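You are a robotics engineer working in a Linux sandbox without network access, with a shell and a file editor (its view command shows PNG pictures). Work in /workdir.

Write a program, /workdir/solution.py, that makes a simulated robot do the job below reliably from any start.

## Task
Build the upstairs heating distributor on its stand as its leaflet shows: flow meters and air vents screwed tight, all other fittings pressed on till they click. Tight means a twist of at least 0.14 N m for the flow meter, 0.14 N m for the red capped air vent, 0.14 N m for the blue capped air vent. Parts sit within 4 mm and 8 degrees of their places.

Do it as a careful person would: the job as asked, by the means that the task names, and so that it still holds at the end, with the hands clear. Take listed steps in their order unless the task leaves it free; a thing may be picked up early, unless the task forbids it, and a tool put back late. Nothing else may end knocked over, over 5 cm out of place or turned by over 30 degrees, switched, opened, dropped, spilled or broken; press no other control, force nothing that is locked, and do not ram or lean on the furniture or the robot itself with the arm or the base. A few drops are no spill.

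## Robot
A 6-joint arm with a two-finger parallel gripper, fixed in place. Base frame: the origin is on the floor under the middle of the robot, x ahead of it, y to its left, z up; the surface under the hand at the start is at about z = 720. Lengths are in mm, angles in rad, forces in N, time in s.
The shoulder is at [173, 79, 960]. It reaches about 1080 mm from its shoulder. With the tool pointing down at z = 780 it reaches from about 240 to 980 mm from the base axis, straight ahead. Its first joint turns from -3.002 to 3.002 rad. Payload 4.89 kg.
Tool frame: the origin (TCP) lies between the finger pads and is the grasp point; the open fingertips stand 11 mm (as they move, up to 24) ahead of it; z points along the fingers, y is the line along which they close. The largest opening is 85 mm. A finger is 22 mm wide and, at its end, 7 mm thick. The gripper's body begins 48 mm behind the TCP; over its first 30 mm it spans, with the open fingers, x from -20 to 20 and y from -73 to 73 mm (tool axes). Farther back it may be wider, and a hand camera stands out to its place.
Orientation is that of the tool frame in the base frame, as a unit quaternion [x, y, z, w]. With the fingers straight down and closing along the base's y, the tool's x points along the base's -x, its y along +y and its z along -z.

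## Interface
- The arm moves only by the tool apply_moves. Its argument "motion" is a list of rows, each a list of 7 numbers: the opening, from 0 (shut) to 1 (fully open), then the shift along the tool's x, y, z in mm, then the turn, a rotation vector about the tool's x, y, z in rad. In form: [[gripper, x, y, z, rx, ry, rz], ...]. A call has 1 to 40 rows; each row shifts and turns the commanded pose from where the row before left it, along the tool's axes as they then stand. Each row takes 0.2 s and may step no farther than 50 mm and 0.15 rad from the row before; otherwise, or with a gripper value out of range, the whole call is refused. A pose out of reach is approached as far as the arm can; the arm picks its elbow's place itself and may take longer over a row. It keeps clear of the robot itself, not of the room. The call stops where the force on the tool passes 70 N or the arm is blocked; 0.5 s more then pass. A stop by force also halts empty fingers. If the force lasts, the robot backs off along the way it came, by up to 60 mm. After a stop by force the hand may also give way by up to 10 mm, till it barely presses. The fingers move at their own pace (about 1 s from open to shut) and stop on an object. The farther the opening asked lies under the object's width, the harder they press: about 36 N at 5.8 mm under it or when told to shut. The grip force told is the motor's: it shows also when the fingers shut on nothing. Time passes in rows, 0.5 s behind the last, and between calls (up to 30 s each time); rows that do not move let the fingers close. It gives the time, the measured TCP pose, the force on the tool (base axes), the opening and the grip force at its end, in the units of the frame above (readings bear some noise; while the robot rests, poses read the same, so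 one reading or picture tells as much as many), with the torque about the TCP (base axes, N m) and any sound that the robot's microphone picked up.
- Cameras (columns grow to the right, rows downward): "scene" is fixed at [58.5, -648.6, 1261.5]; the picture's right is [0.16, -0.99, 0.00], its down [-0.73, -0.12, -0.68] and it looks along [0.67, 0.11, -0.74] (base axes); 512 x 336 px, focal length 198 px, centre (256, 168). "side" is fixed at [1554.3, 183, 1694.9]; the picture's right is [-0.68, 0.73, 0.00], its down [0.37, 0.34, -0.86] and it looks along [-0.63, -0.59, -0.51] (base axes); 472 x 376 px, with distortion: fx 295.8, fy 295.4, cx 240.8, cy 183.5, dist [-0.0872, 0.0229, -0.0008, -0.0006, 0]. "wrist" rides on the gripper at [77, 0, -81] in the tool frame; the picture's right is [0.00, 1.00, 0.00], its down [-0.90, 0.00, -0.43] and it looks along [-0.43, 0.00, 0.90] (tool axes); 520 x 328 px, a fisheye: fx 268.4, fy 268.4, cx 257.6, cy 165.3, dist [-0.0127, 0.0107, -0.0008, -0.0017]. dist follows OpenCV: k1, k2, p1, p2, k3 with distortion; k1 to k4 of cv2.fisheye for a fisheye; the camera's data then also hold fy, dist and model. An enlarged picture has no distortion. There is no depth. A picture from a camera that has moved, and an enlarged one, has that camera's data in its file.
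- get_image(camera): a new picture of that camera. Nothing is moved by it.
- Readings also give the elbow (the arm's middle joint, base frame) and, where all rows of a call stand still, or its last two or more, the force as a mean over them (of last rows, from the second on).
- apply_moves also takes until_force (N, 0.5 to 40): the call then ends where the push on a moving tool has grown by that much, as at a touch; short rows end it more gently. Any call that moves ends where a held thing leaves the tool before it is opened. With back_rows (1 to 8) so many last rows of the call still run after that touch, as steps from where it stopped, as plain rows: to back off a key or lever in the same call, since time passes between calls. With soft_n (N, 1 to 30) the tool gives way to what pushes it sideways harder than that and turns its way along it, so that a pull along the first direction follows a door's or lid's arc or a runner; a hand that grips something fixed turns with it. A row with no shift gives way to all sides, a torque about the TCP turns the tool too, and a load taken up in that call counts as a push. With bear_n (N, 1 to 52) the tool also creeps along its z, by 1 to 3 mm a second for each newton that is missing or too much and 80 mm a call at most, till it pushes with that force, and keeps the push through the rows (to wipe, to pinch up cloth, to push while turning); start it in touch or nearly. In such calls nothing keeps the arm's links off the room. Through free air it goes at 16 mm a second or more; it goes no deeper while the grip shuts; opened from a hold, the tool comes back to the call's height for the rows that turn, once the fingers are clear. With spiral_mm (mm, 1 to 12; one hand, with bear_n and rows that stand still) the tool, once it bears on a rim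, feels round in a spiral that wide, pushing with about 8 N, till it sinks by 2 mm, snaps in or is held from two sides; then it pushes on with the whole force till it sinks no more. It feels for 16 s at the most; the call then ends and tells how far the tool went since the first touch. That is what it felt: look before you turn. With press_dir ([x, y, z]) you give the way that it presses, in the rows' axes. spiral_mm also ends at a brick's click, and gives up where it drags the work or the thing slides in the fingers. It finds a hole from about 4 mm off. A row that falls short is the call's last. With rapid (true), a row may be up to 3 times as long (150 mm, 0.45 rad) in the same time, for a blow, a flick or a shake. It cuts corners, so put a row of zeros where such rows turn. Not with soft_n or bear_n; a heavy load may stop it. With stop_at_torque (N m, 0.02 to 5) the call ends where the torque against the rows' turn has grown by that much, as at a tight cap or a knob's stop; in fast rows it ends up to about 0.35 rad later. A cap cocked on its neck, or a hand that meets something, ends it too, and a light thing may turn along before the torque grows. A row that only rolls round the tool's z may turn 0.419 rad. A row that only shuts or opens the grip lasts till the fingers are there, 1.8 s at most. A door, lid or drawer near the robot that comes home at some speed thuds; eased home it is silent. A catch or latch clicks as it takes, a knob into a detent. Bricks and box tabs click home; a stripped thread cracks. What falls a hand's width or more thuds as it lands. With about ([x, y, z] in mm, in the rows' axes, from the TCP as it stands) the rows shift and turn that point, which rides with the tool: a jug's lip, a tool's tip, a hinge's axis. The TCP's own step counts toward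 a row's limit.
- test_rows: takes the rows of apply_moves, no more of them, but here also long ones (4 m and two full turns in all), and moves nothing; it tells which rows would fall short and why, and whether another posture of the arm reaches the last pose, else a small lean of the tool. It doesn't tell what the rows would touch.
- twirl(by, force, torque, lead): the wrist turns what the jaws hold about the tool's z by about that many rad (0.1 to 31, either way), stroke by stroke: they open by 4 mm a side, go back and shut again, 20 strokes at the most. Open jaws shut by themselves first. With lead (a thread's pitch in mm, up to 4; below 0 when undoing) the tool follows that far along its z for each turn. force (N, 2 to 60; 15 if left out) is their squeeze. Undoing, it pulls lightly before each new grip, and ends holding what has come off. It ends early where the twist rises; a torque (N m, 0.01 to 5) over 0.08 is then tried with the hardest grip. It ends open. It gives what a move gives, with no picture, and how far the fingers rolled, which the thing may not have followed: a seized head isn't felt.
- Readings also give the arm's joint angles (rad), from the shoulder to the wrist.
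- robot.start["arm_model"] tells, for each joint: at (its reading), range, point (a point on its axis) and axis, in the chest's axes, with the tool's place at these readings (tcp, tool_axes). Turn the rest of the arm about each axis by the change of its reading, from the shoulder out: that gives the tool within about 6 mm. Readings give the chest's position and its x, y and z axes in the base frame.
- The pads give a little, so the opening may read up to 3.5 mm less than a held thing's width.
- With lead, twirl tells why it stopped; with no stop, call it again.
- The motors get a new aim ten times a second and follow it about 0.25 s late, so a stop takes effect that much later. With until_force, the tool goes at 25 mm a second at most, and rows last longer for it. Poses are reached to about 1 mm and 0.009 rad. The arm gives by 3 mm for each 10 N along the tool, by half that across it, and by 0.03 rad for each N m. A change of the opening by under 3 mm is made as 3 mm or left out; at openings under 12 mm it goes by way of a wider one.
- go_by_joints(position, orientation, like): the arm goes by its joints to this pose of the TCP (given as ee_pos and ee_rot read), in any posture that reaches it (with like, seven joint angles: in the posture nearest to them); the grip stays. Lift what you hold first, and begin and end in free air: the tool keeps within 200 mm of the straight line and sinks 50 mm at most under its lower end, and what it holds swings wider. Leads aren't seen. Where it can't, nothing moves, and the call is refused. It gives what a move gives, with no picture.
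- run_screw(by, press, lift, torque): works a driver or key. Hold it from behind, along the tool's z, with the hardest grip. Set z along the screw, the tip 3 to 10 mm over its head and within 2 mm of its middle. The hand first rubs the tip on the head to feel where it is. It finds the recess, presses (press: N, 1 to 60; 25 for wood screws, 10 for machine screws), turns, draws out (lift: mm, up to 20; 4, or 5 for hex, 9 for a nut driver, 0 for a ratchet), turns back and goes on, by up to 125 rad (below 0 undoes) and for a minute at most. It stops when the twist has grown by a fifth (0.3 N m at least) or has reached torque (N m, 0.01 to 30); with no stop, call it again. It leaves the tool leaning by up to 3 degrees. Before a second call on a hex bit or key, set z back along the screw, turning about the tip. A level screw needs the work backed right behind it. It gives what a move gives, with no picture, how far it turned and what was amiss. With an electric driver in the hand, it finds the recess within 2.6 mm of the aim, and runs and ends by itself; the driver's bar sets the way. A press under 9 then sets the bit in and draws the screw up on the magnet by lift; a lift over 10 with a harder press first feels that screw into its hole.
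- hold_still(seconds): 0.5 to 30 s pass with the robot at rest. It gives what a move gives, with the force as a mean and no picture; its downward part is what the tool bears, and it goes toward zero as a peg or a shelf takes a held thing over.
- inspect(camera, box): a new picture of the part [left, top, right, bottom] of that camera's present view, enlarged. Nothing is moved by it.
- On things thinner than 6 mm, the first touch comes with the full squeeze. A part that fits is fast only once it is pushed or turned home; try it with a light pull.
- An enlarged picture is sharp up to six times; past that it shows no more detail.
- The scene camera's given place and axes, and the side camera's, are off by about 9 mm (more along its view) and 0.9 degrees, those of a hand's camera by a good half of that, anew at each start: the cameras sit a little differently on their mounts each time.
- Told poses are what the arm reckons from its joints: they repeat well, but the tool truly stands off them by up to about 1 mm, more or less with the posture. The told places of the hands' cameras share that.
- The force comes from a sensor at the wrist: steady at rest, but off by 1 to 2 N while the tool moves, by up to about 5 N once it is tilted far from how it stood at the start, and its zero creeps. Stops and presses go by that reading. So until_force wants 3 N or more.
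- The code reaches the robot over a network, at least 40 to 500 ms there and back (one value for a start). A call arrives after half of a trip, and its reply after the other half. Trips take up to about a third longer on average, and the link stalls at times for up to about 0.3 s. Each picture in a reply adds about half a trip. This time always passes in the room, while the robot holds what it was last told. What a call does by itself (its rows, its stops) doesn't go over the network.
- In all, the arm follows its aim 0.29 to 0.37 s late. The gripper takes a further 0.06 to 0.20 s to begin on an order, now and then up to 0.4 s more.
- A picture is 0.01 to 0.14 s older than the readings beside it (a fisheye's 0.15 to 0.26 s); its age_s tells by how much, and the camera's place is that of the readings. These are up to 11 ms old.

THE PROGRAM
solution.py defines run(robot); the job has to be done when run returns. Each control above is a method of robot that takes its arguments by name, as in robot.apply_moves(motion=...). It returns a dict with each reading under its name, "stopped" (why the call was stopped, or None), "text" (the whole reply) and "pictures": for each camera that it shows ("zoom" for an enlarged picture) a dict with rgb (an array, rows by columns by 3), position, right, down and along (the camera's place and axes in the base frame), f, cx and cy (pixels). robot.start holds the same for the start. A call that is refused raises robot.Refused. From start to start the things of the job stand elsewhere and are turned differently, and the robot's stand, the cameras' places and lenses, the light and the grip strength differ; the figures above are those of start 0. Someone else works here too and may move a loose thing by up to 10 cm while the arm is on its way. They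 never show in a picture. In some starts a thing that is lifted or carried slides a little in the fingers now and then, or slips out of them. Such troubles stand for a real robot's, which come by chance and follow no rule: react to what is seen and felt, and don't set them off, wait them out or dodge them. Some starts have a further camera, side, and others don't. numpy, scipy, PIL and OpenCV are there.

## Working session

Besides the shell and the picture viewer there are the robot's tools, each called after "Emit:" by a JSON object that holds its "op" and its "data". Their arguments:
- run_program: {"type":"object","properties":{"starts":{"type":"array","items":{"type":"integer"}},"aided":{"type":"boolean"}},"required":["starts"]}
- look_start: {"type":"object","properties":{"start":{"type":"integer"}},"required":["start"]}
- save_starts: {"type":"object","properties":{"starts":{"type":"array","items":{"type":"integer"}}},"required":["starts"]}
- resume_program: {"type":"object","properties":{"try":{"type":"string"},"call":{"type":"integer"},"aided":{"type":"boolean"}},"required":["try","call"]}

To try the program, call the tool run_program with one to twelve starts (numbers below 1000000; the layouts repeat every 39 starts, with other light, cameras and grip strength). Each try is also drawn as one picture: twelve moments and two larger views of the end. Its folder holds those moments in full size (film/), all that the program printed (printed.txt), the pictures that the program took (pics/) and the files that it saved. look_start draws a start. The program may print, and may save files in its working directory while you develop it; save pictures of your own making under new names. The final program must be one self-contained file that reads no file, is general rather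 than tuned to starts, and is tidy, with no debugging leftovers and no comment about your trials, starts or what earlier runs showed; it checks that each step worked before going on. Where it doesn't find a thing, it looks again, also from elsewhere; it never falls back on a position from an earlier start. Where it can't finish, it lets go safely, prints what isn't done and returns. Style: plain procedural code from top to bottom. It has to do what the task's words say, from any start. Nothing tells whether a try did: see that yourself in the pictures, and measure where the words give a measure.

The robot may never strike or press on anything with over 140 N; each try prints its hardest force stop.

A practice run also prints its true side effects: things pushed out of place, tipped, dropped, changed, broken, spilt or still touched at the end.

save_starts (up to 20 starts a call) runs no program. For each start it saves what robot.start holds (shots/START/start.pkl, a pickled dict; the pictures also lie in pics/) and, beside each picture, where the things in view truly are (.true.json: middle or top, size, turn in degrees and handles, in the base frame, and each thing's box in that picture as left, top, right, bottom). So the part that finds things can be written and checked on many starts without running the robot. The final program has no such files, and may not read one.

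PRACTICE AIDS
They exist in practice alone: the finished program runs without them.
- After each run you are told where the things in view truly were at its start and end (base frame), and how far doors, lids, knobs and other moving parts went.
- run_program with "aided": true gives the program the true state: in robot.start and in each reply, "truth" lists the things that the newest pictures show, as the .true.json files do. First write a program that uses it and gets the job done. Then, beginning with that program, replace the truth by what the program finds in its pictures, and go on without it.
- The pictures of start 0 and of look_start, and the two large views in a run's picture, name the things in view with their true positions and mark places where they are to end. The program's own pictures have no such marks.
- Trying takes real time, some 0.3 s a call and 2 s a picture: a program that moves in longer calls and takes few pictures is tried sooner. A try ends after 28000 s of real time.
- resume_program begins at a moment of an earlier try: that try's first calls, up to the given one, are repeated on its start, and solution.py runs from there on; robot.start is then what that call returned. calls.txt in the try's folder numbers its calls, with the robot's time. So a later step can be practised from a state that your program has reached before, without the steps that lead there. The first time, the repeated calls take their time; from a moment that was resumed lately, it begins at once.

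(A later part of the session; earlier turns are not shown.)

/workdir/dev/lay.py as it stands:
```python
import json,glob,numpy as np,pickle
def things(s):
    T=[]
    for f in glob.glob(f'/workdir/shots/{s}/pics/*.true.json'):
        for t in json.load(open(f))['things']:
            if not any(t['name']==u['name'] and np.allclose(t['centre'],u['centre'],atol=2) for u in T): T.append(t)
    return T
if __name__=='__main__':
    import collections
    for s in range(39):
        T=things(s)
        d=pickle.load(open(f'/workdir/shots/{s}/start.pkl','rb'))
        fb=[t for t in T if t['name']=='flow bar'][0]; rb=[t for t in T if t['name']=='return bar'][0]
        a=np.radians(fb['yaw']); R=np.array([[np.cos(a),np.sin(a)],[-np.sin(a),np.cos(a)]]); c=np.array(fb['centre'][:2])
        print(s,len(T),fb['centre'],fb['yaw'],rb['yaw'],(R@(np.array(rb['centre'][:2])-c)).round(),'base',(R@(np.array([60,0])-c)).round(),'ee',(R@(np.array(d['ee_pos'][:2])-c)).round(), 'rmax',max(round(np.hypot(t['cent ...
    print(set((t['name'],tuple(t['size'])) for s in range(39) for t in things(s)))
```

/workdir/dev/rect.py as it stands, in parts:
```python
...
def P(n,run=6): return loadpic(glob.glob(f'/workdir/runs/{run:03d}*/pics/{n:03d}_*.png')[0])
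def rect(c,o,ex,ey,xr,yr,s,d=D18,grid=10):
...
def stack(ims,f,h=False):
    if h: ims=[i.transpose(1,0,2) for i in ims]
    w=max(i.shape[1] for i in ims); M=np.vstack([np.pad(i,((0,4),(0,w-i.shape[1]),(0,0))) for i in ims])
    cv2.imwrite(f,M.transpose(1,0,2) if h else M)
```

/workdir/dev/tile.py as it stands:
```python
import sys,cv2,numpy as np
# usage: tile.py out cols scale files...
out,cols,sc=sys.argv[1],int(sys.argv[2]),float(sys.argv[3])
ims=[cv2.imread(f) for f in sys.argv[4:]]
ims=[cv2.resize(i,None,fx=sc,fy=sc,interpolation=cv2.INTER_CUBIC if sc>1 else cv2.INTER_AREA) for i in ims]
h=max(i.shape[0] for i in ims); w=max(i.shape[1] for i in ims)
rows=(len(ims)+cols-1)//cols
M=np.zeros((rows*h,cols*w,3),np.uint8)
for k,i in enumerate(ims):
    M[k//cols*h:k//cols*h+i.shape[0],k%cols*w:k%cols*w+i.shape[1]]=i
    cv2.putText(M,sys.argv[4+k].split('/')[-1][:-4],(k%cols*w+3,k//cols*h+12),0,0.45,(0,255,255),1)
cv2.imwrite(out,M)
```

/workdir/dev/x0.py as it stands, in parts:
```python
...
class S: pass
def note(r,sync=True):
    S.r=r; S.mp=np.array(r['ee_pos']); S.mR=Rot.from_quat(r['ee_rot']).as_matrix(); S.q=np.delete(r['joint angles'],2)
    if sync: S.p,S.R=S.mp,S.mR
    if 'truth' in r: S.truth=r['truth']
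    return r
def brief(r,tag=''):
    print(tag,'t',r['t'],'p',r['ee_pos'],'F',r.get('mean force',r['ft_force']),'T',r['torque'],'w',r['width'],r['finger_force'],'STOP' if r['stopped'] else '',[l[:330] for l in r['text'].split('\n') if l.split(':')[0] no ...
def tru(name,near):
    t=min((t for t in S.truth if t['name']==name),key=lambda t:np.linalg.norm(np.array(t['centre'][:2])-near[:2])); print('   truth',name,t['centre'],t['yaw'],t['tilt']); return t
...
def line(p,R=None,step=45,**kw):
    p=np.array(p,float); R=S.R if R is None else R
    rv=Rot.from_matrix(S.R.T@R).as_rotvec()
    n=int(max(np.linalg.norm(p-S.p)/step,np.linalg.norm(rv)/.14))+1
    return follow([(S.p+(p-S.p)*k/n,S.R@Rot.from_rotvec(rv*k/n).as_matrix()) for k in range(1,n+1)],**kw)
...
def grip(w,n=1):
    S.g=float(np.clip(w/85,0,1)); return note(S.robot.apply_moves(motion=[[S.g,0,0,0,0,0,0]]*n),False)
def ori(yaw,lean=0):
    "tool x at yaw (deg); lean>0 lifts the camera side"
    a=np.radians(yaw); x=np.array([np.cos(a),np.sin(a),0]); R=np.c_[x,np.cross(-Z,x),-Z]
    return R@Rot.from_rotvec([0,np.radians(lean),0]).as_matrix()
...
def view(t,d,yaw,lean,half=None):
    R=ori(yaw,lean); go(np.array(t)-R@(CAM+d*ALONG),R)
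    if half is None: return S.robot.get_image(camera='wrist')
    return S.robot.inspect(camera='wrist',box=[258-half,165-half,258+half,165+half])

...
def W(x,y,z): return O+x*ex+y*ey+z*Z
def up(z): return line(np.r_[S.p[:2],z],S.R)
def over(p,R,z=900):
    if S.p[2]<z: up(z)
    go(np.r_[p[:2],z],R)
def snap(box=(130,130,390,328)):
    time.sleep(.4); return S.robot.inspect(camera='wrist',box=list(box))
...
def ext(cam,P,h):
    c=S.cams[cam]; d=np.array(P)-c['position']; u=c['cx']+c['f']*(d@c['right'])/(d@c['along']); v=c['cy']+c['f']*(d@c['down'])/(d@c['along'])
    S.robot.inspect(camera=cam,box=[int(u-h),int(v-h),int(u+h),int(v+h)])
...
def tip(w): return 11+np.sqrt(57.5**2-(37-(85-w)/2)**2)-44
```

Emit:
{"op": "resume_program", "data": {"try": "runs/008_start18", "call": 67, "aided": true}}

```text
start 18: the program crashed; ended at 145 s after 21 calls; force stops 0; side effects: mani meter3 is still touched; picture: runs/009_start18/film.png
truly, at the start (base frame, mm): flow bar middle [559.0, -66.0, 750.0], turned -90.0 degrees; return bar middle [496.0, -66.0, 750.0], turned -90.0 degrees; saddle clip middle [809.0, 303.0, 731.0], turned -139.0 degrees; saddle clip middle [757.0, 193.0, 731.0], turned 41.0 degrees; saddle clip middle [614.0, 14.0, 731.0], turned -3.0 degrees; saddle clip middle [819.0, 134.0, 731.0], turned -170.0 degrees; flow meter middle [795.0, -374.0, 733.0], turned -37.0 degrees; flow meter middle [818.0, -48.0, 733.0], turned 61.0 degrees; flow meter middle [497.0, -442.0, 733.0], turned -177.0 degrees; flow meter middle [643.0, -391.0, 733.0], turned 6.0 degrees; red capped air vent middle [541.0, -319.0, 735.0], turned -27.0 degrees; blue capped air vent middle [519.0, 334.0, 735.0], turned 129.0 degrees; valve actuator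 middle [823.0, -129.0, 740.0], turned 64.0 degrees; valve actuator middle [637.0, -459.0, 740.0], turned -137.0 degrees; valve actuator middle [502.0, -385.0, 740.0], turned -177.0 degrees; valve actuator middle [694.0, -538.0, 740.0], turned -18.0 degrees
truly, at the end (base frame, mm): flow bar middle [755.0, -67.0, 800.0], turned -90.0 degrees; return bar middle [666.0, -66.0, 767.0], turned -90.0 degrees; saddle clip middle [809.0, 303.0, 731.0], turned -139.0 degrees; saddle clip middle [755.0, 15.0, 810.0], turned 90.0 degrees; saddle clip middle [614.0, 14.0, 731.0], turned -3.0 degrees; saddle clip middle [819.0, 134.0, 731.0], turned -170.0 degrees; flow meter middle [795.0, -374.0, 733.0], turned -37.0 degrees; flow meter middle [818.0, -48.0, 733.0], turned 61.0 degrees; flow meter middle [497.0, -442.0, 733.0], turned -177.0 degrees; flow meter middle [644.0, -390.0, 847.0], turned 11.0 degrees; red capped air vent middle [541.0, -319.0, 735.0], turned -27.0 degrees; blue capped air vent middle [519.0, 334.0, 735.0], turned 129.0 degrees; valve actuator middle [823.0, -129.0, 740.0], turned 64.0 degrees; valve actuator middle [635.0, -460.0, 740.0], turned 139.0 degrees; valve actuator middle [502.0, -385.0, 740.0], turned -177.0 degrees; valve actuator middle [694.0, -538.0, 740.0], turned -18.0 degrees
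push t 120.9 p [755.3, 14.9, 825.2] F [-0.9, 0.5, 4.2] T [-0.03, -0.04, -0.01] w 54.2 41.8  []
push t 122.4 p [755.5, 14.9, 825.2] F [-1.9, 0.8, 8.5] T [-0.04, -0.02, 0.0] w 54.2 42.5  []
push t 123.9 p [755.7, 15.0, 825.1] F [-3.3, 0.8, 12.7] T [0.01, -0.02, 0.0] w 54.2 42.5  []
push t 125.4 p [755.2, 15.4, 824.1] F [-5.7, 3.5, 18.0] T [-0.01, -0.16, -0.02] w 54.2 42.4  ['heard: snap']
push t 126.9 p [755.2, 15.4, 824.1] F [-5.3, 3.1, 21.5] T [0.05, -0.05, 0.0] w 54.2 43.0  []
down t 139.5 p [639.1, -391.5, 745.7] F [-0.1, 2.6, 1.0] T [-0.27, -0.14, 0.14] w 45.6 0.2  []
grip t 141.2 p [639.2, -391.3, 746.1] F [-0.11, 2.97, 1.85] T [-0.26, -0.16, 0.16] w 25.7 44.5  []
Traceback (most recent call last):
  File "solution.py", line 100, in run
    over(p,R,860); line(p+12*Z,R); ext('scene',S.p+30*Z,25); brief(line(p-4*Z,R,step=2,until_force=4),'set'); print(p); brief(grip(45),'open'); line(S.p-40*R[:,2],R); up(880)
    ~~~~^^^^^^^^^
  File "solution.py", line 77, in over
    go(np.r_[p[:2],z],R)
    ~~^^^^^^^^^^^^^^^^^^
  File "solution.py", line 56, in go
    P=[(S.p+(p-S.p)*k/n,fk(q0+(q-q0)*k/n)[1]) for k in range(n+1)]
                               ~^~~
TypeError: unsupported operand type(s) for -: 'NoneType' and 'float'
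```

```bash
cd /workdir; cd runs/009*/pics; python3 /workdir/dev/tile.py /workdir/view/a.png 4 .8 $(ls *zoom.png); head -9 ../printed.txt; tail -1 ../calls.txt
```

```text
push t 120.9 p [755.3, 14.9, 825.2] F [-0.9, 0.5, 4.2] T [-0.03, -0.04, -0.01] w 54.2 41.8  []
push t 122.4 p [755.5, 14.9, 825.2] F [-1.9, 0.8, 8.5] T [-0.04, -0.02, 0.0] w 54.2 42.5  []
push t 123.9 p [755.7, 15.0, 825.1] F [-3.3, 0.8, 12.7] T [0.01, -0.02, 0.0] w 54.2 42.5  []
push t 125.4 p [755.2, 15.4, 824.1] F [-5.7, 3.5, 18.0] T [-0.01, -0.16, -0.02] w 54.2 42.4  ['heard: snap']
push t 126.9 p [755.2, 15.4, 824.1] F [-5.3, 3.1, 21.5] T [0.05, -0.05, 0.0] w 54.2 43.0  []
down t 139.5 p [639.1, -391.5, 745.7] F [-0.1, 2.6, 1.0] T [-0.27, -0.14, 0.14] w 45.6 0.2  []
grip t 141.2 p [639.2, -391.3, 746.1] F [-0.11, 2.97, 1.85] T [-0.26, -0.16, 0.16] w 25.7 44.5  []
Traceback (most recent call last):
88 145.1 s apply_moves
```

View /workdir/view/a.png

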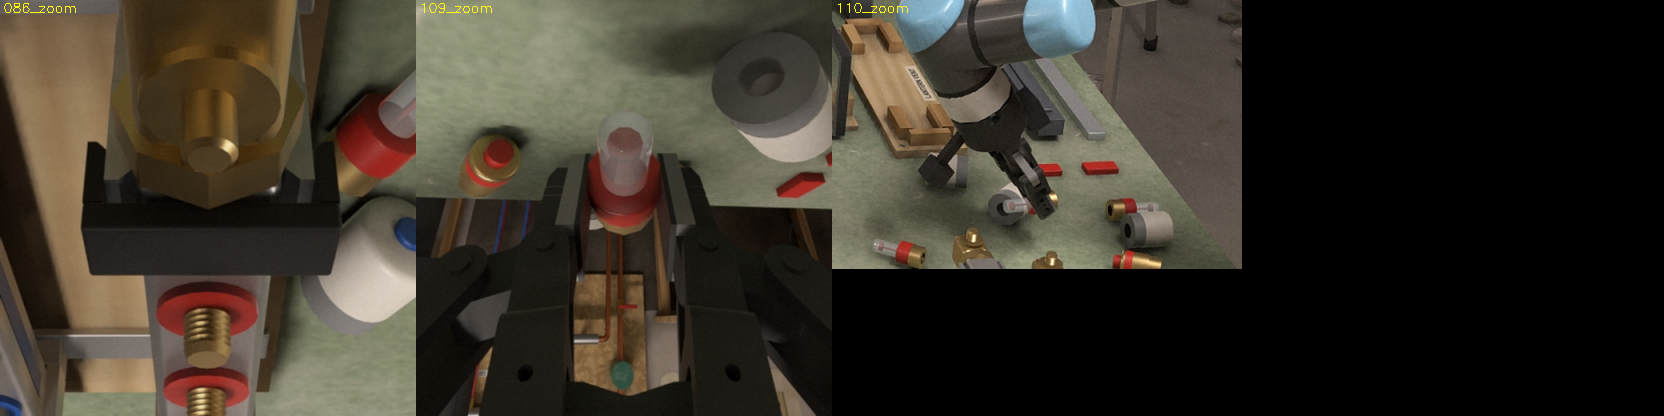

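```bash
cd /workdir; cat dev/x0.py > solution.py; cat >> solution.py <<'E'
def run(robot):
    note(robot.hold_still(seconds=.5)); S.robot=robot; S.g=0
    up(900)
    R=ori(-5,58); b=W(330,-20,0); p=b+18*Z-R[:,2]*14
    over(p,R,900); line(p+12*Z,R); ext('scene',S.p+30*Z,25); brief(line(p-4*Z,R,step=2,until_force=4),'set'); print(p); brief(grip(45),'open'); line(S.p-40*R[:,2],R); up(880)
    view(b+25*Z,190,180,0); snap((200,110,320,230)); t=tru('flow meter',b); print(b)
    R=ori(180); p=b+(17+tip(26))*Z; over(p,R,860); line(p+40*Z,R); brief(line(p,R,until_force=6),'down'); brief(grip(0),'grip'); up(900); snap()
    q=W(-25,45,95+17+tip(26)); over(q,R,920); line(q+22*Z,R); snap(); brief(line(q,R,step=2,until_force=4),'touch'); print(q); snap()
    brief(note(robot.twirl(by=12,force=15,torque=.2,lead=2)),'twirl'); snap(); tru('flow meter',q)
E
cd runs/009*/film; ls; python3 - <<'E'
import cv2,glob,numpy as np
f=sorted(glob.glob('*.png')); ims=[cv2.imread(x) for x in f]; print(ims[0].shape)
M=np.vstack([np.hstack([cv2.resize(i[170:230,320:400],None,fx=4,fy=4,interpolation=cv2.INTER_CUBIC) for i in ims[k:k+6]]) for k in (0,6)])
cv2.imwrite('/workdir/view/b.png',M)
E
```

```text
00_0s.png
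01_11s.png
02_24s.png
03_36s.png
04_47s.png
05_62s.png
06_81s.png
07_92s.png
08_104s.png
09_117s.png
10_130s.png
11_145s.png
(400, 640, 3)
```

Emit:
{"op": "resume_program", "data": {"try": "runs/009_start18", "call": 88, "aided": true}}

```text
start 18: the program ran to its end; ended at 229 s after 27 calls; force stops 0; side effects: none; picture: runs/010_start18/film.png
truly, at the start (base frame, mm): flow bar middle [559.0, -66.0, 750.0], turned -90.0 degrees; return bar middle [496.0, -66.0, 750.0], turned -90.0 degrees; saddle clip middle [809.0, 303.0, 731.0], turned -139.0 degrees; saddle clip middle [757.0, 193.0, 731.0], turned 41.0 degrees; saddle clip middle [614.0, 14.0, 731.0], turned -3.0 degrees; saddle clip middle [819.0, 134.0, 731.0], turned -170.0 degrees; flow meter middle [795.0, -374.0, 733.0], turned -37.0 degrees; flow meter middle [818.0, -48.0, 733.0], turned 61.0 degrees; flow meter middle [497.0, -442.0, 733.0], turned -177.0 degrees; flow meter middle [643.0, -391.0, 733.0], turned 6.0 degrees; red capped air vent middle [541.0, -319.0, 735.0], turned -27.0 degrees; blue capped air vent middle [519.0, 334.0, 735.0], turned 129.0 degrees; valve actuator middle [823.0, -129.0, 740.0], turned 64.0 degrees; valve actuator middle [637.0, -459.0, 740.0], turned -137.0 degrees; valve actuator middle [502.0, -385.0, 740.0], turned -177.0 degrees; valve actuator middle [694.0, -538.0, 740.0], turned -18.0 degrees
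truly, at the end (base frame, mm): flow bar middle [755.0, -66.0, 800.0], turned -90.0 degrees; return bar middle [666.0, -66.0, 767.0], turned -90.0 degrees; saddle clip middle [809.0, 303.0, 731.0], turned -139.0 degrees; saddle clip middle [755.0, 15.0, 810.0], turned 90.0 degrees; saddle clip middle [614.0, 14.0, 731.0], turned -3.0 degrees; saddle clip middle [819.0, 134.0, 731.0], turned -170.0 degrees; flow meter middle [795.0, -374.0, 733.0], turned -37.0 degrees; flow meter middle [818.0, -48.0, 733.0], turned 61.0 degrees; flow meter middle [497.0, -442.0, 733.0], turned -177.0 degrees; flow meter middle [755.0, -74.0, 849.0], turned -155.0 degrees; red capped air vent middle [541.0, -319.0, 735.0], turned -27.0 degrees; blue capped air vent middle [519.0, 334.0, 735.0], turned 129.0 degrees; valve actuator middle [823.0, -129.0, 740.0], turned 64.0 degrees; valve actuator middle [630.0, -459.0, 740.0], turned 134.0 degrees; valve actuator middle [502.0, -385.0, 740.0], turned -177.0 degrees; valve actuator middle [694.0, -538.0, 740.0], turned -18.0 degrees
set t 154.5 p [678.7, -429.4, 759.4] F [-0.8, -0.6, -0.5] T [-0.1, -0.37, 0.14] w 25.7 43.8 STOP []
[ 678.27250576 -429.06522834  745.4188697 ]
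open t 156.0 p [678.7, -429.1, 759.3] F [-1.25, -0.24, -2.71] T [-0.06, -0.5, 0.11] w 45.3 0.0  []
   truth flow meter [691.0, -430.0, 749.0] 175.0 0
[ 690.1 -430.1  720. ]
down t 172.0 p [690.1, -430.1, 760.8] F [0.1, 0.1, -0.4] T [-0.02, 0.02, 0.0] w 45.3 0.1  []
grip t 173.7 p [690.1, -430.1, 760.7] F [-0.19, -0.08, -0.01] T [0.0, -0.04, 0.0] w 25.7 44.3  []
touch t 184.2 p [756.2, -75.6, 869.8] F [-0.2, -0.1, 0.6] T [0.02, -0.01, 0.0] w 25.7 44.2 STOP []
[755.1        -75.1        856.00877125]
twirl t 227.8 p [755.7, -74.2, 867.3] F [-0.07, 0.27, -0.29] T [-0.05, -0.02, 0.0] w 38.1 0.0  ['fingers rolled: 12.008', 'strokes: 5']
   truth flow meter [755.0, -74.0, 849.0] -155.0 0
```

```bash
cd /workdir; cd runs/010*/pics; python3 /workdir/dev/tile.py /workdir/view/a.png 4 .8 $(ls *zoom.png| tail -n +2); tail -1 ../calls.txt
```

```text
115 228.5 s inspect
```

View /workdir/view/a.png

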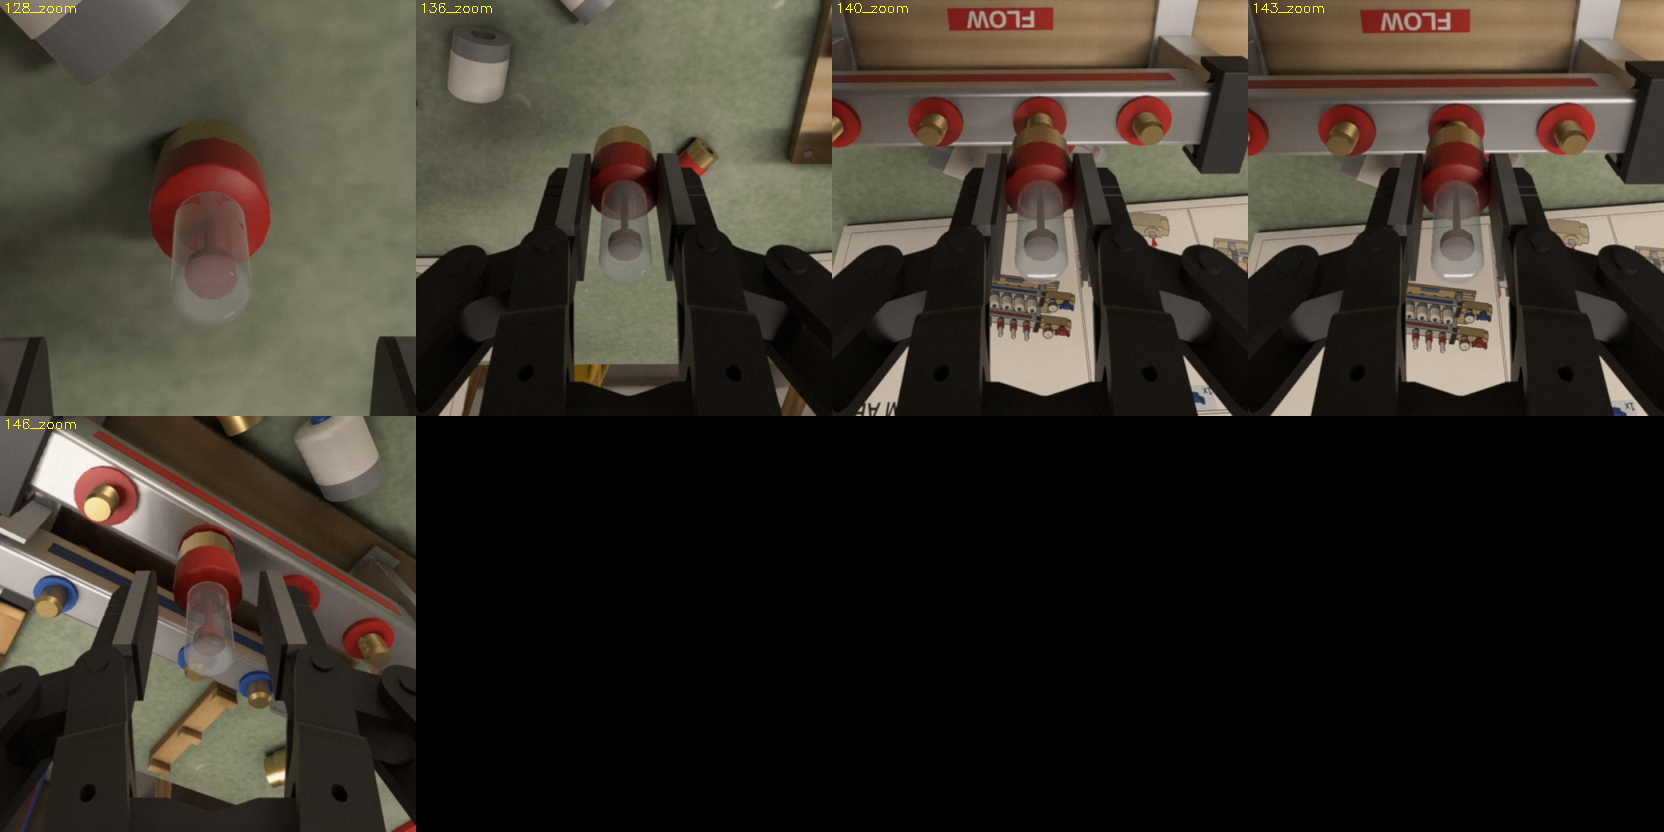

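View /workdir/view/b.png

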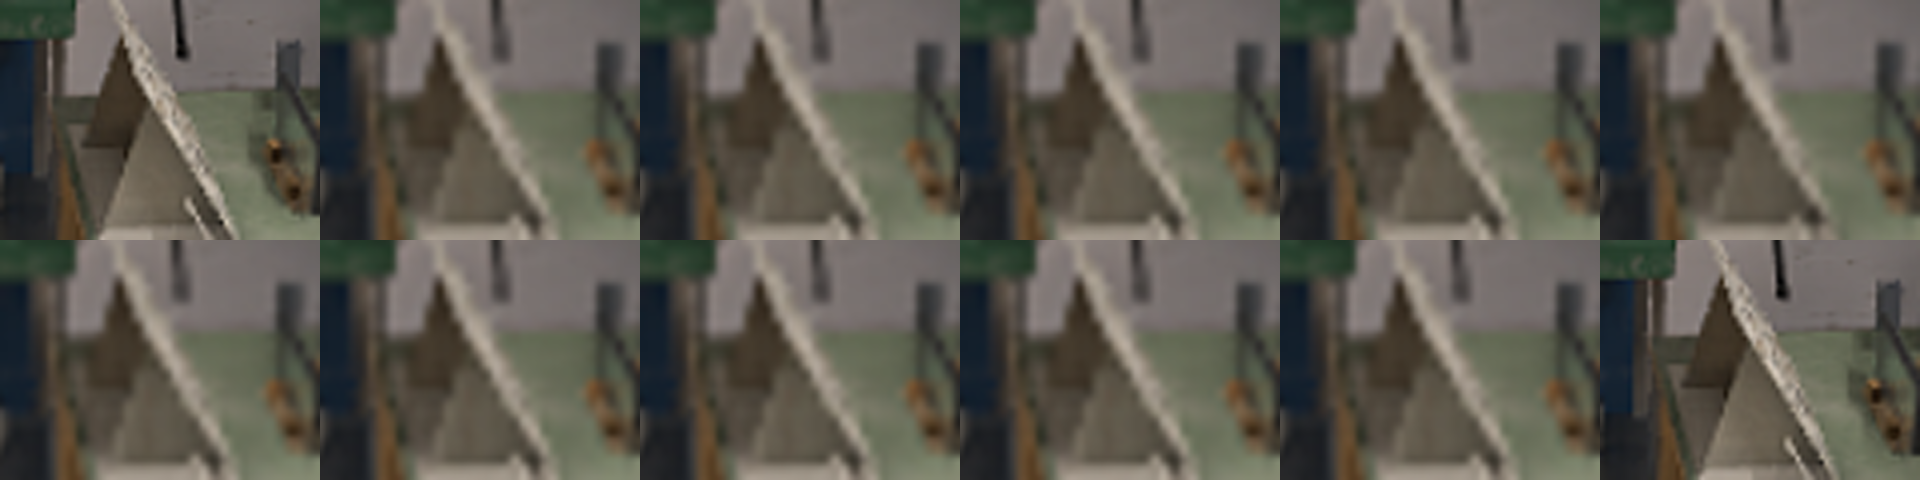

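```bash
cd /workdir; cat dev/x0.py > solution.py; cat >> solution.py <<'E'
def run(robot):
    note(robot.hold_still(seconds=.5)); S.robot=robot; S.g=38/85
    q=W(-25,45,0)
    for k in range(5):
        r=note(robot.twirl(by=4,force=15,torque=.2,lead=2.5)); brief(r,'twirl'); print(r['joint angles'][-1]); snap((190,130,330,270)); tru('flow meter',q)
        if r['fingers rolled']<3.5: break
    print({k:v for k,v in r.items() if k not in ('truth','text','pictures')})
    up(950)
    # gauge
    g=np.array([559.7,215.2,720]); R=ori(180); p=g+(15+tip(38))*Z; S.g=55/85; over(p,R,900); line(p+40*Z,R); brief(line(p,R,until_force=6),'down'); brief(grip(0),'grip'); up(860); snap()
    R=ori(90); q=W(-156,-45,63+15+tip(38)); over(q,R,880); line(q+22*Z,R); snap(); brief(line(q,R,step=2,until_force=4),'touch'); print(q)
    for k in range(8):
        brief(line(S.p-2*Z,R,step=1),'push')
        if S.r['ft_force'][2]>25: break
    snap(); grip(55); up(900)
E
```

```text
(no output)
```

Emit:
{"op": "resume_program", "data": {"try": "runs/010_start18", "call": 115, "aided": true}}

```text
start 18: the program ran to its end; ended at 319 s after 28 calls; force stops 0; side effects: none; picture: runs/011_start18/film.png
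truly, at the start (base frame, mm): flow bar middle [559.0, -66.0, 750.0], turned -90.0 degrees; return bar middle [496.0, -66.0, 750.0], turned -90.0 degrees; saddle clip middle [809.0, 303.0, 731.0], turned -139.0 degrees; saddle clip middle [757.0, 193.0, 731.0], turned 41.0 degrees; saddle clip middle [614.0, 14.0, 731.0], turned -3.0 degrees; saddle clip middle [819.0, 134.0, 731.0], turned -170.0 degrees; flow meter middle [795.0, -374.0, 733.0], turned -37.0 degrees; flow meter middle [818.0, -48.0, 733.0], turned 61.0 degrees; flow meter middle [497.0, -442.0, 733.0], turned -177.0 degrees; flow meter middle [643.0, -391.0, 733.0], turned 6.0 degrees; red capped air vent middle [541.0, -319.0, 735.0], turned -27.0 degrees; blue capped air vent middle [519.0, 334.0, 735.0], turned 129.0 degrees; valve actuator middle [823.0, -129.0, 740.0], turned 64.0 degrees; valve actuator middle [637.0, -459.0, 740.0], turned -137.0 degrees; valve actuator middle [502.0, -385.0, 740.0], turned -177.0 degrees; valve actuator middle [694.0, -538.0, 740.0], turned -18.0 degrees
truly, at the end (base frame, mm): flow bar middle [755.0, -66.0, 800.0], turned -90.0 degrees; return bar middle [665.0, -66.0, 767.0], turned -90.0 degrees; saddle clip middle [809.0, 303.0, 731.0], turned -139.0 degrees; saddle clip middle [755.0, 15.0, 810.0], turned 90.0 degrees; saddle clip middle [614.0, 14.0, 731.0], turned -3.0 degrees; saddle clip middle [819.0, 134.0, 731.0], turned -170.0 degrees; flow meter middle [795.0, -374.0, 733.0], turned -37.0 degrees; flow meter middle [818.0, -48.0, 733.0], turned 61.0 degrees; flow meter middle [755.0, -75.0, 847.0], turned -174.0 degrees; red capped air vent middle [541.0, -319.0, 735.0], turned -27.0 degrees; blue capped air vent middle [519.0,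 334.0, 735.0], turned 129.0 degrees; valve actuator middle [823.0, -129.0, 740.0], turned 64.0 degrees; valve actuator middle [630.0, -459.0, 740.0], turned 134.0 degrees; valve actuator middle [502.0, -385.0, 740.0], turned -177.0 degrees; valve actuator middle [694.0, -538.0, 740.0], turned -18.0 degrees; red dial thermometer middle [879.0, 291.0, 734.0], turned 43.0 degrees
twirl t 258.4 p [755.3, -74.2, 866.7] F [-0.09, 0.0, -0.39] T [0.02, -0.02, -0.01] w 38.1 0.0  ['fingers rolled: 3.997', 'strokes: 3']
-0.012
   truth flow meter [755.0, -75.0, 848.0] -24.0 0
twirl t 281.4 p [755.1, -74.0, 870.8] F [0.06, 0.06, 0.57] T [0.08, -0.14, -0.03] w 14.9 44.0 STOP ['fingers rolled: 2.618', 'strokes: 2', 'stopped: the grip shut on nothing']
-0.553
   truth flow meter [755.0, -74.0, 847.0] -174.0 0
{'stopped': 'the grip shut on nothing', 't': 281.4, 'ee_pos': [755.1, -74.0, 870.8], 'ee_rot': [-0.128, 0.992, -0.005, 0.004], 'ft_force': [-0.9, 0.1, -0.4], 'mean force': [0.06, 0.06, 0.57], 'torque': [0.08, -0.14, -0.03], 'width': 14.9, 'finger_force': 44.0, 'joint angles': [-0.297, 0.613, 0.0, 1.484, 2.107, 1.576, -0.553], 'elbow': [295.9, -65.1, 1308.1], 'chest position': [-0.0, 0.0, 960.0], 'chest axes': [[1.0, 0.0, 0.0], [0.0, 1.0, 0.0], [0.0, 0.0, 1.0]], 'fingers rolled': 2.618, 'strokes': 2}
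down t 290.0 p [559.7, 215.5, 757.0] F [-0.6, 0.0, -0.2] T [0.01, -0.08, 0.02] w 55.5 0.1  []
grip t 291.7 p [559.7, 215.5, 757.2] F [-0.4, -0.17, -0.04] T [-0.02, 0.01, 0.02] w 37.5 44.1  []
touch t 302.7 p [664.7, 56.5, 831.9] F [-0.7, -0.1, -0.7] T [0.03, -0.09, 0.0] w 37.5 43.7 STOP []
[665.1         55.9        820.89275445]
push t 304.2 p [665.4, 56.2, 830.3] F [0.2, 0.7, 1.9] T [0.07, 0.0, 0.0] w 37.5 43.8  []
push t 305.7 p [665.3, 56.3, 829.7] F [-0.6, 0.7, 3.7] T [0.06, -0.04, 0.0] w 37.5 43.7  []
push t 307.2 p [665.3, 56.3, 827.1] F [-0.3, 1.1, 4.5] T [-0.04, 0.03, 0.0] w 37.5 43.8  []
push t 308.7 p [665.3, 56.5, 826.3] F [-1.0, 0.9, 6.8] T [0.04, 0.0, 0.01] w 37.5 44.0  []
push t 310.1 p [665.4, 56.3, 825.6] F [-2.0, 0.9, 9.8] T [0.07, -0.01, 0.0] w 37.5 43.3  []
push t 311.6 p [665.5, 56.6, 824.5] F [-2.8, 1.1, 13.5] T [0.05, 0.02, 0.0] w 37.5 44.0  []
push t 313.1 p [665.5, 56.4, 821.6] F [-1.7, 3.7, 10.5] T [0.04, -0.03, -0.02] w 37.5 43.8  ['heard: snap']
push t 314.6 p [665.5, 56.4, 821.6] F [-2.5, 3.9, 14.7] T [0.0, 0.04, 0.0] w 37.5 43.4  []
```

```bash
cd /workdir; cd runs/011*/pics; python3 /workdir/dev/tile.py /workdir/view/a.png 4 .7 $(ls *zoom.png| tail -n +2); tail -1 ../calls.txt; head -12 ../printed.txt | cut -c1-500
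```

```text
143 319.1 s apply_moves
twirl t 258.4 p [755.3, -74.2, 866.7] F [-0.09, 0.0, -0.39] T [0.02, -0.02, -0.01] w 38.1 0.0  ['fingers rolled: 3.997', 'strokes: 3']
-0.012
   truth flow meter [755.0, -75.0, 848.0] -24.0 0
twirl t 281.4 p [755.1, -74.0, 870.8] F [0.06, 0.06, 0.57] T [0.08, -0.14, -0.03] w 14.9 44.0 STOP ['fingers rolled: 2.618', 'strokes: 2', 'stopped: the grip shut on nothing']
-0.553
   truth flow meter [755.0, -74.0, 847.0] -174.0 0
{'stopped': 'the grip shut on nothing', 't': 281.4, 'ee_pos': [755.1, -74.0, 870.8], 'ee_rot': [-0.128, 0.992, -0.005, 0.004], 'ft_force': [-0.9, 0.1, -0.4], 'mean force': [0.06, 0.06, 0.57], 'torque': [0.08, -0.14, -0.03], 'width': 14.9, 'finger_force': 44.0, 'joint angles': [-0.297, 0.613, 0.0, 1.484, 2.107, 1.576, -0.553], 'elbow': [295.9, -65.1, 1308.1], 'chest position': [-0.0, 0.0, 960.0], 'chest axes': [[1.0, 0.0, 0.0], [0.0, 1.0, 0.0], [0.0, 0.0, 1.0]], 'fingers rolled': 2.618, 'strokes'
down t 290.0 p [559.7, 215.5, 757.0] F [-0.6, 0.0, -0.2] T [0.01, -0.08, 0.02] w 55.5 0.1  []
grip t 291.7 p [559.7, 215.5, 757.2] F [-0.4, -0.17, -0.04] T [-0.02, 0.01, 0.02] w 37.5 44.1  []
touch t 302.7 p [664.7, 56.5, 831.9] F [-0.7, -0.1, -0.7] T [0.03, -0.09, 0.0] w 37.5 43.7 STOP []
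[665.1         55.9        820.89275445]
push t 304.2 p [665.4, 56.2, 830.3] F [0.2, 0.7, 1.9] T [0.07, 0.0, 0.0] w 37.5 43.8  []
```

View /workdir/view/a.png

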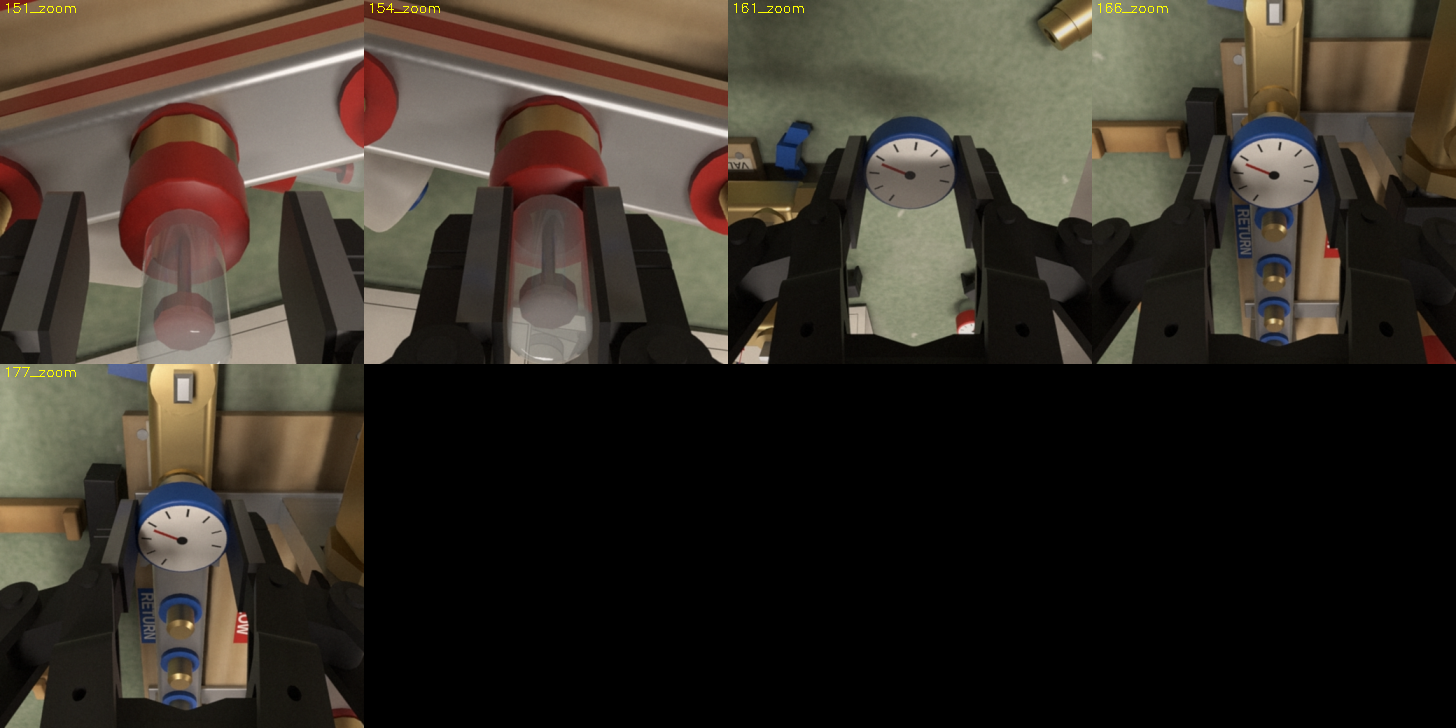

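```bash
cd /workdir; python3 - <<'E'
import sys; sys.path.insert(0,'/workdir/dev')
from rect import *
from lay import things
import pickle
Z=np.array([0,0,1.]); z6=np.zeros(6)
def ax(yaw): a=np.radians(yaw); return np.array([np.cos(a),np.sin(a),0])
def br(i): return (255*(i/255.)**.55).astype(np.uint8)
ims=[rect(P(28,5),[650,100,900],ax(150),Z,(-120,160),(-20,330),2,z6,20),rect(P(30,5),[650,100,900],ax(150),Z,(-120,160),(-20,330),2,z6,20),rect(P(35,5),[650,100,900],ax(150),Z,(-120,160),(-20,330),2,z6,20)]
top=br(np.hstack(ims))
M=np.full((620,1680,3),255,np.uint8); col={'saddle clip':(0,0,0),'flow meter':(0,0,255),'valve actuator':(150,150,150),'red capped air vent':(0,140,255),'blue capped air vent':(255,0,0)}
f=lambda x,y:(int(640+x),int(330-y))
for s in range(39):
    T_=things(s); fb=[t for t in T_ if t['name']=='flow bar'][0]; ex=ax(fb['yaw']); ey=ax(fb['yaw']+90); o=np.array(fb['centre'])+34*ex+150*ey
    for t in T_:
        if t['name'] in col: d=t['centre']-o; cv2.circle(M,f(d@ex,d@ey),5,col[t['name']],-1)
cv2.rectangle(M,f(-180,80),f(180,-80),(0,100,200)); cv2.rectangle(M,f(-242,-134),f(174,-229),(0,100,200))
for x in range(-600,700,100): cv2.putText(M,str(x),f(x,310),0,.4,(0,0,0))
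for y in range(-200,400,100): cv2.putText(M,str(y),f(-630,y),0,.4,(0,0,0))
stack([top,M],'/workdir/view/a.png')
W=[cv2.resize(cv2.imread(f'/workdir/shots/{s}/pics/000_wrist.png'),None,fx=.45,fy=.45,interpolation=cv2.INTER_AREA) for s in list(range(39))+[0]]
cv2.imwrite('/workdir/view/b.png',np.vstack([np.hstack(W[k:k+8]) for k in range(0,40,8)]))
E
```

```text
(no output)
```

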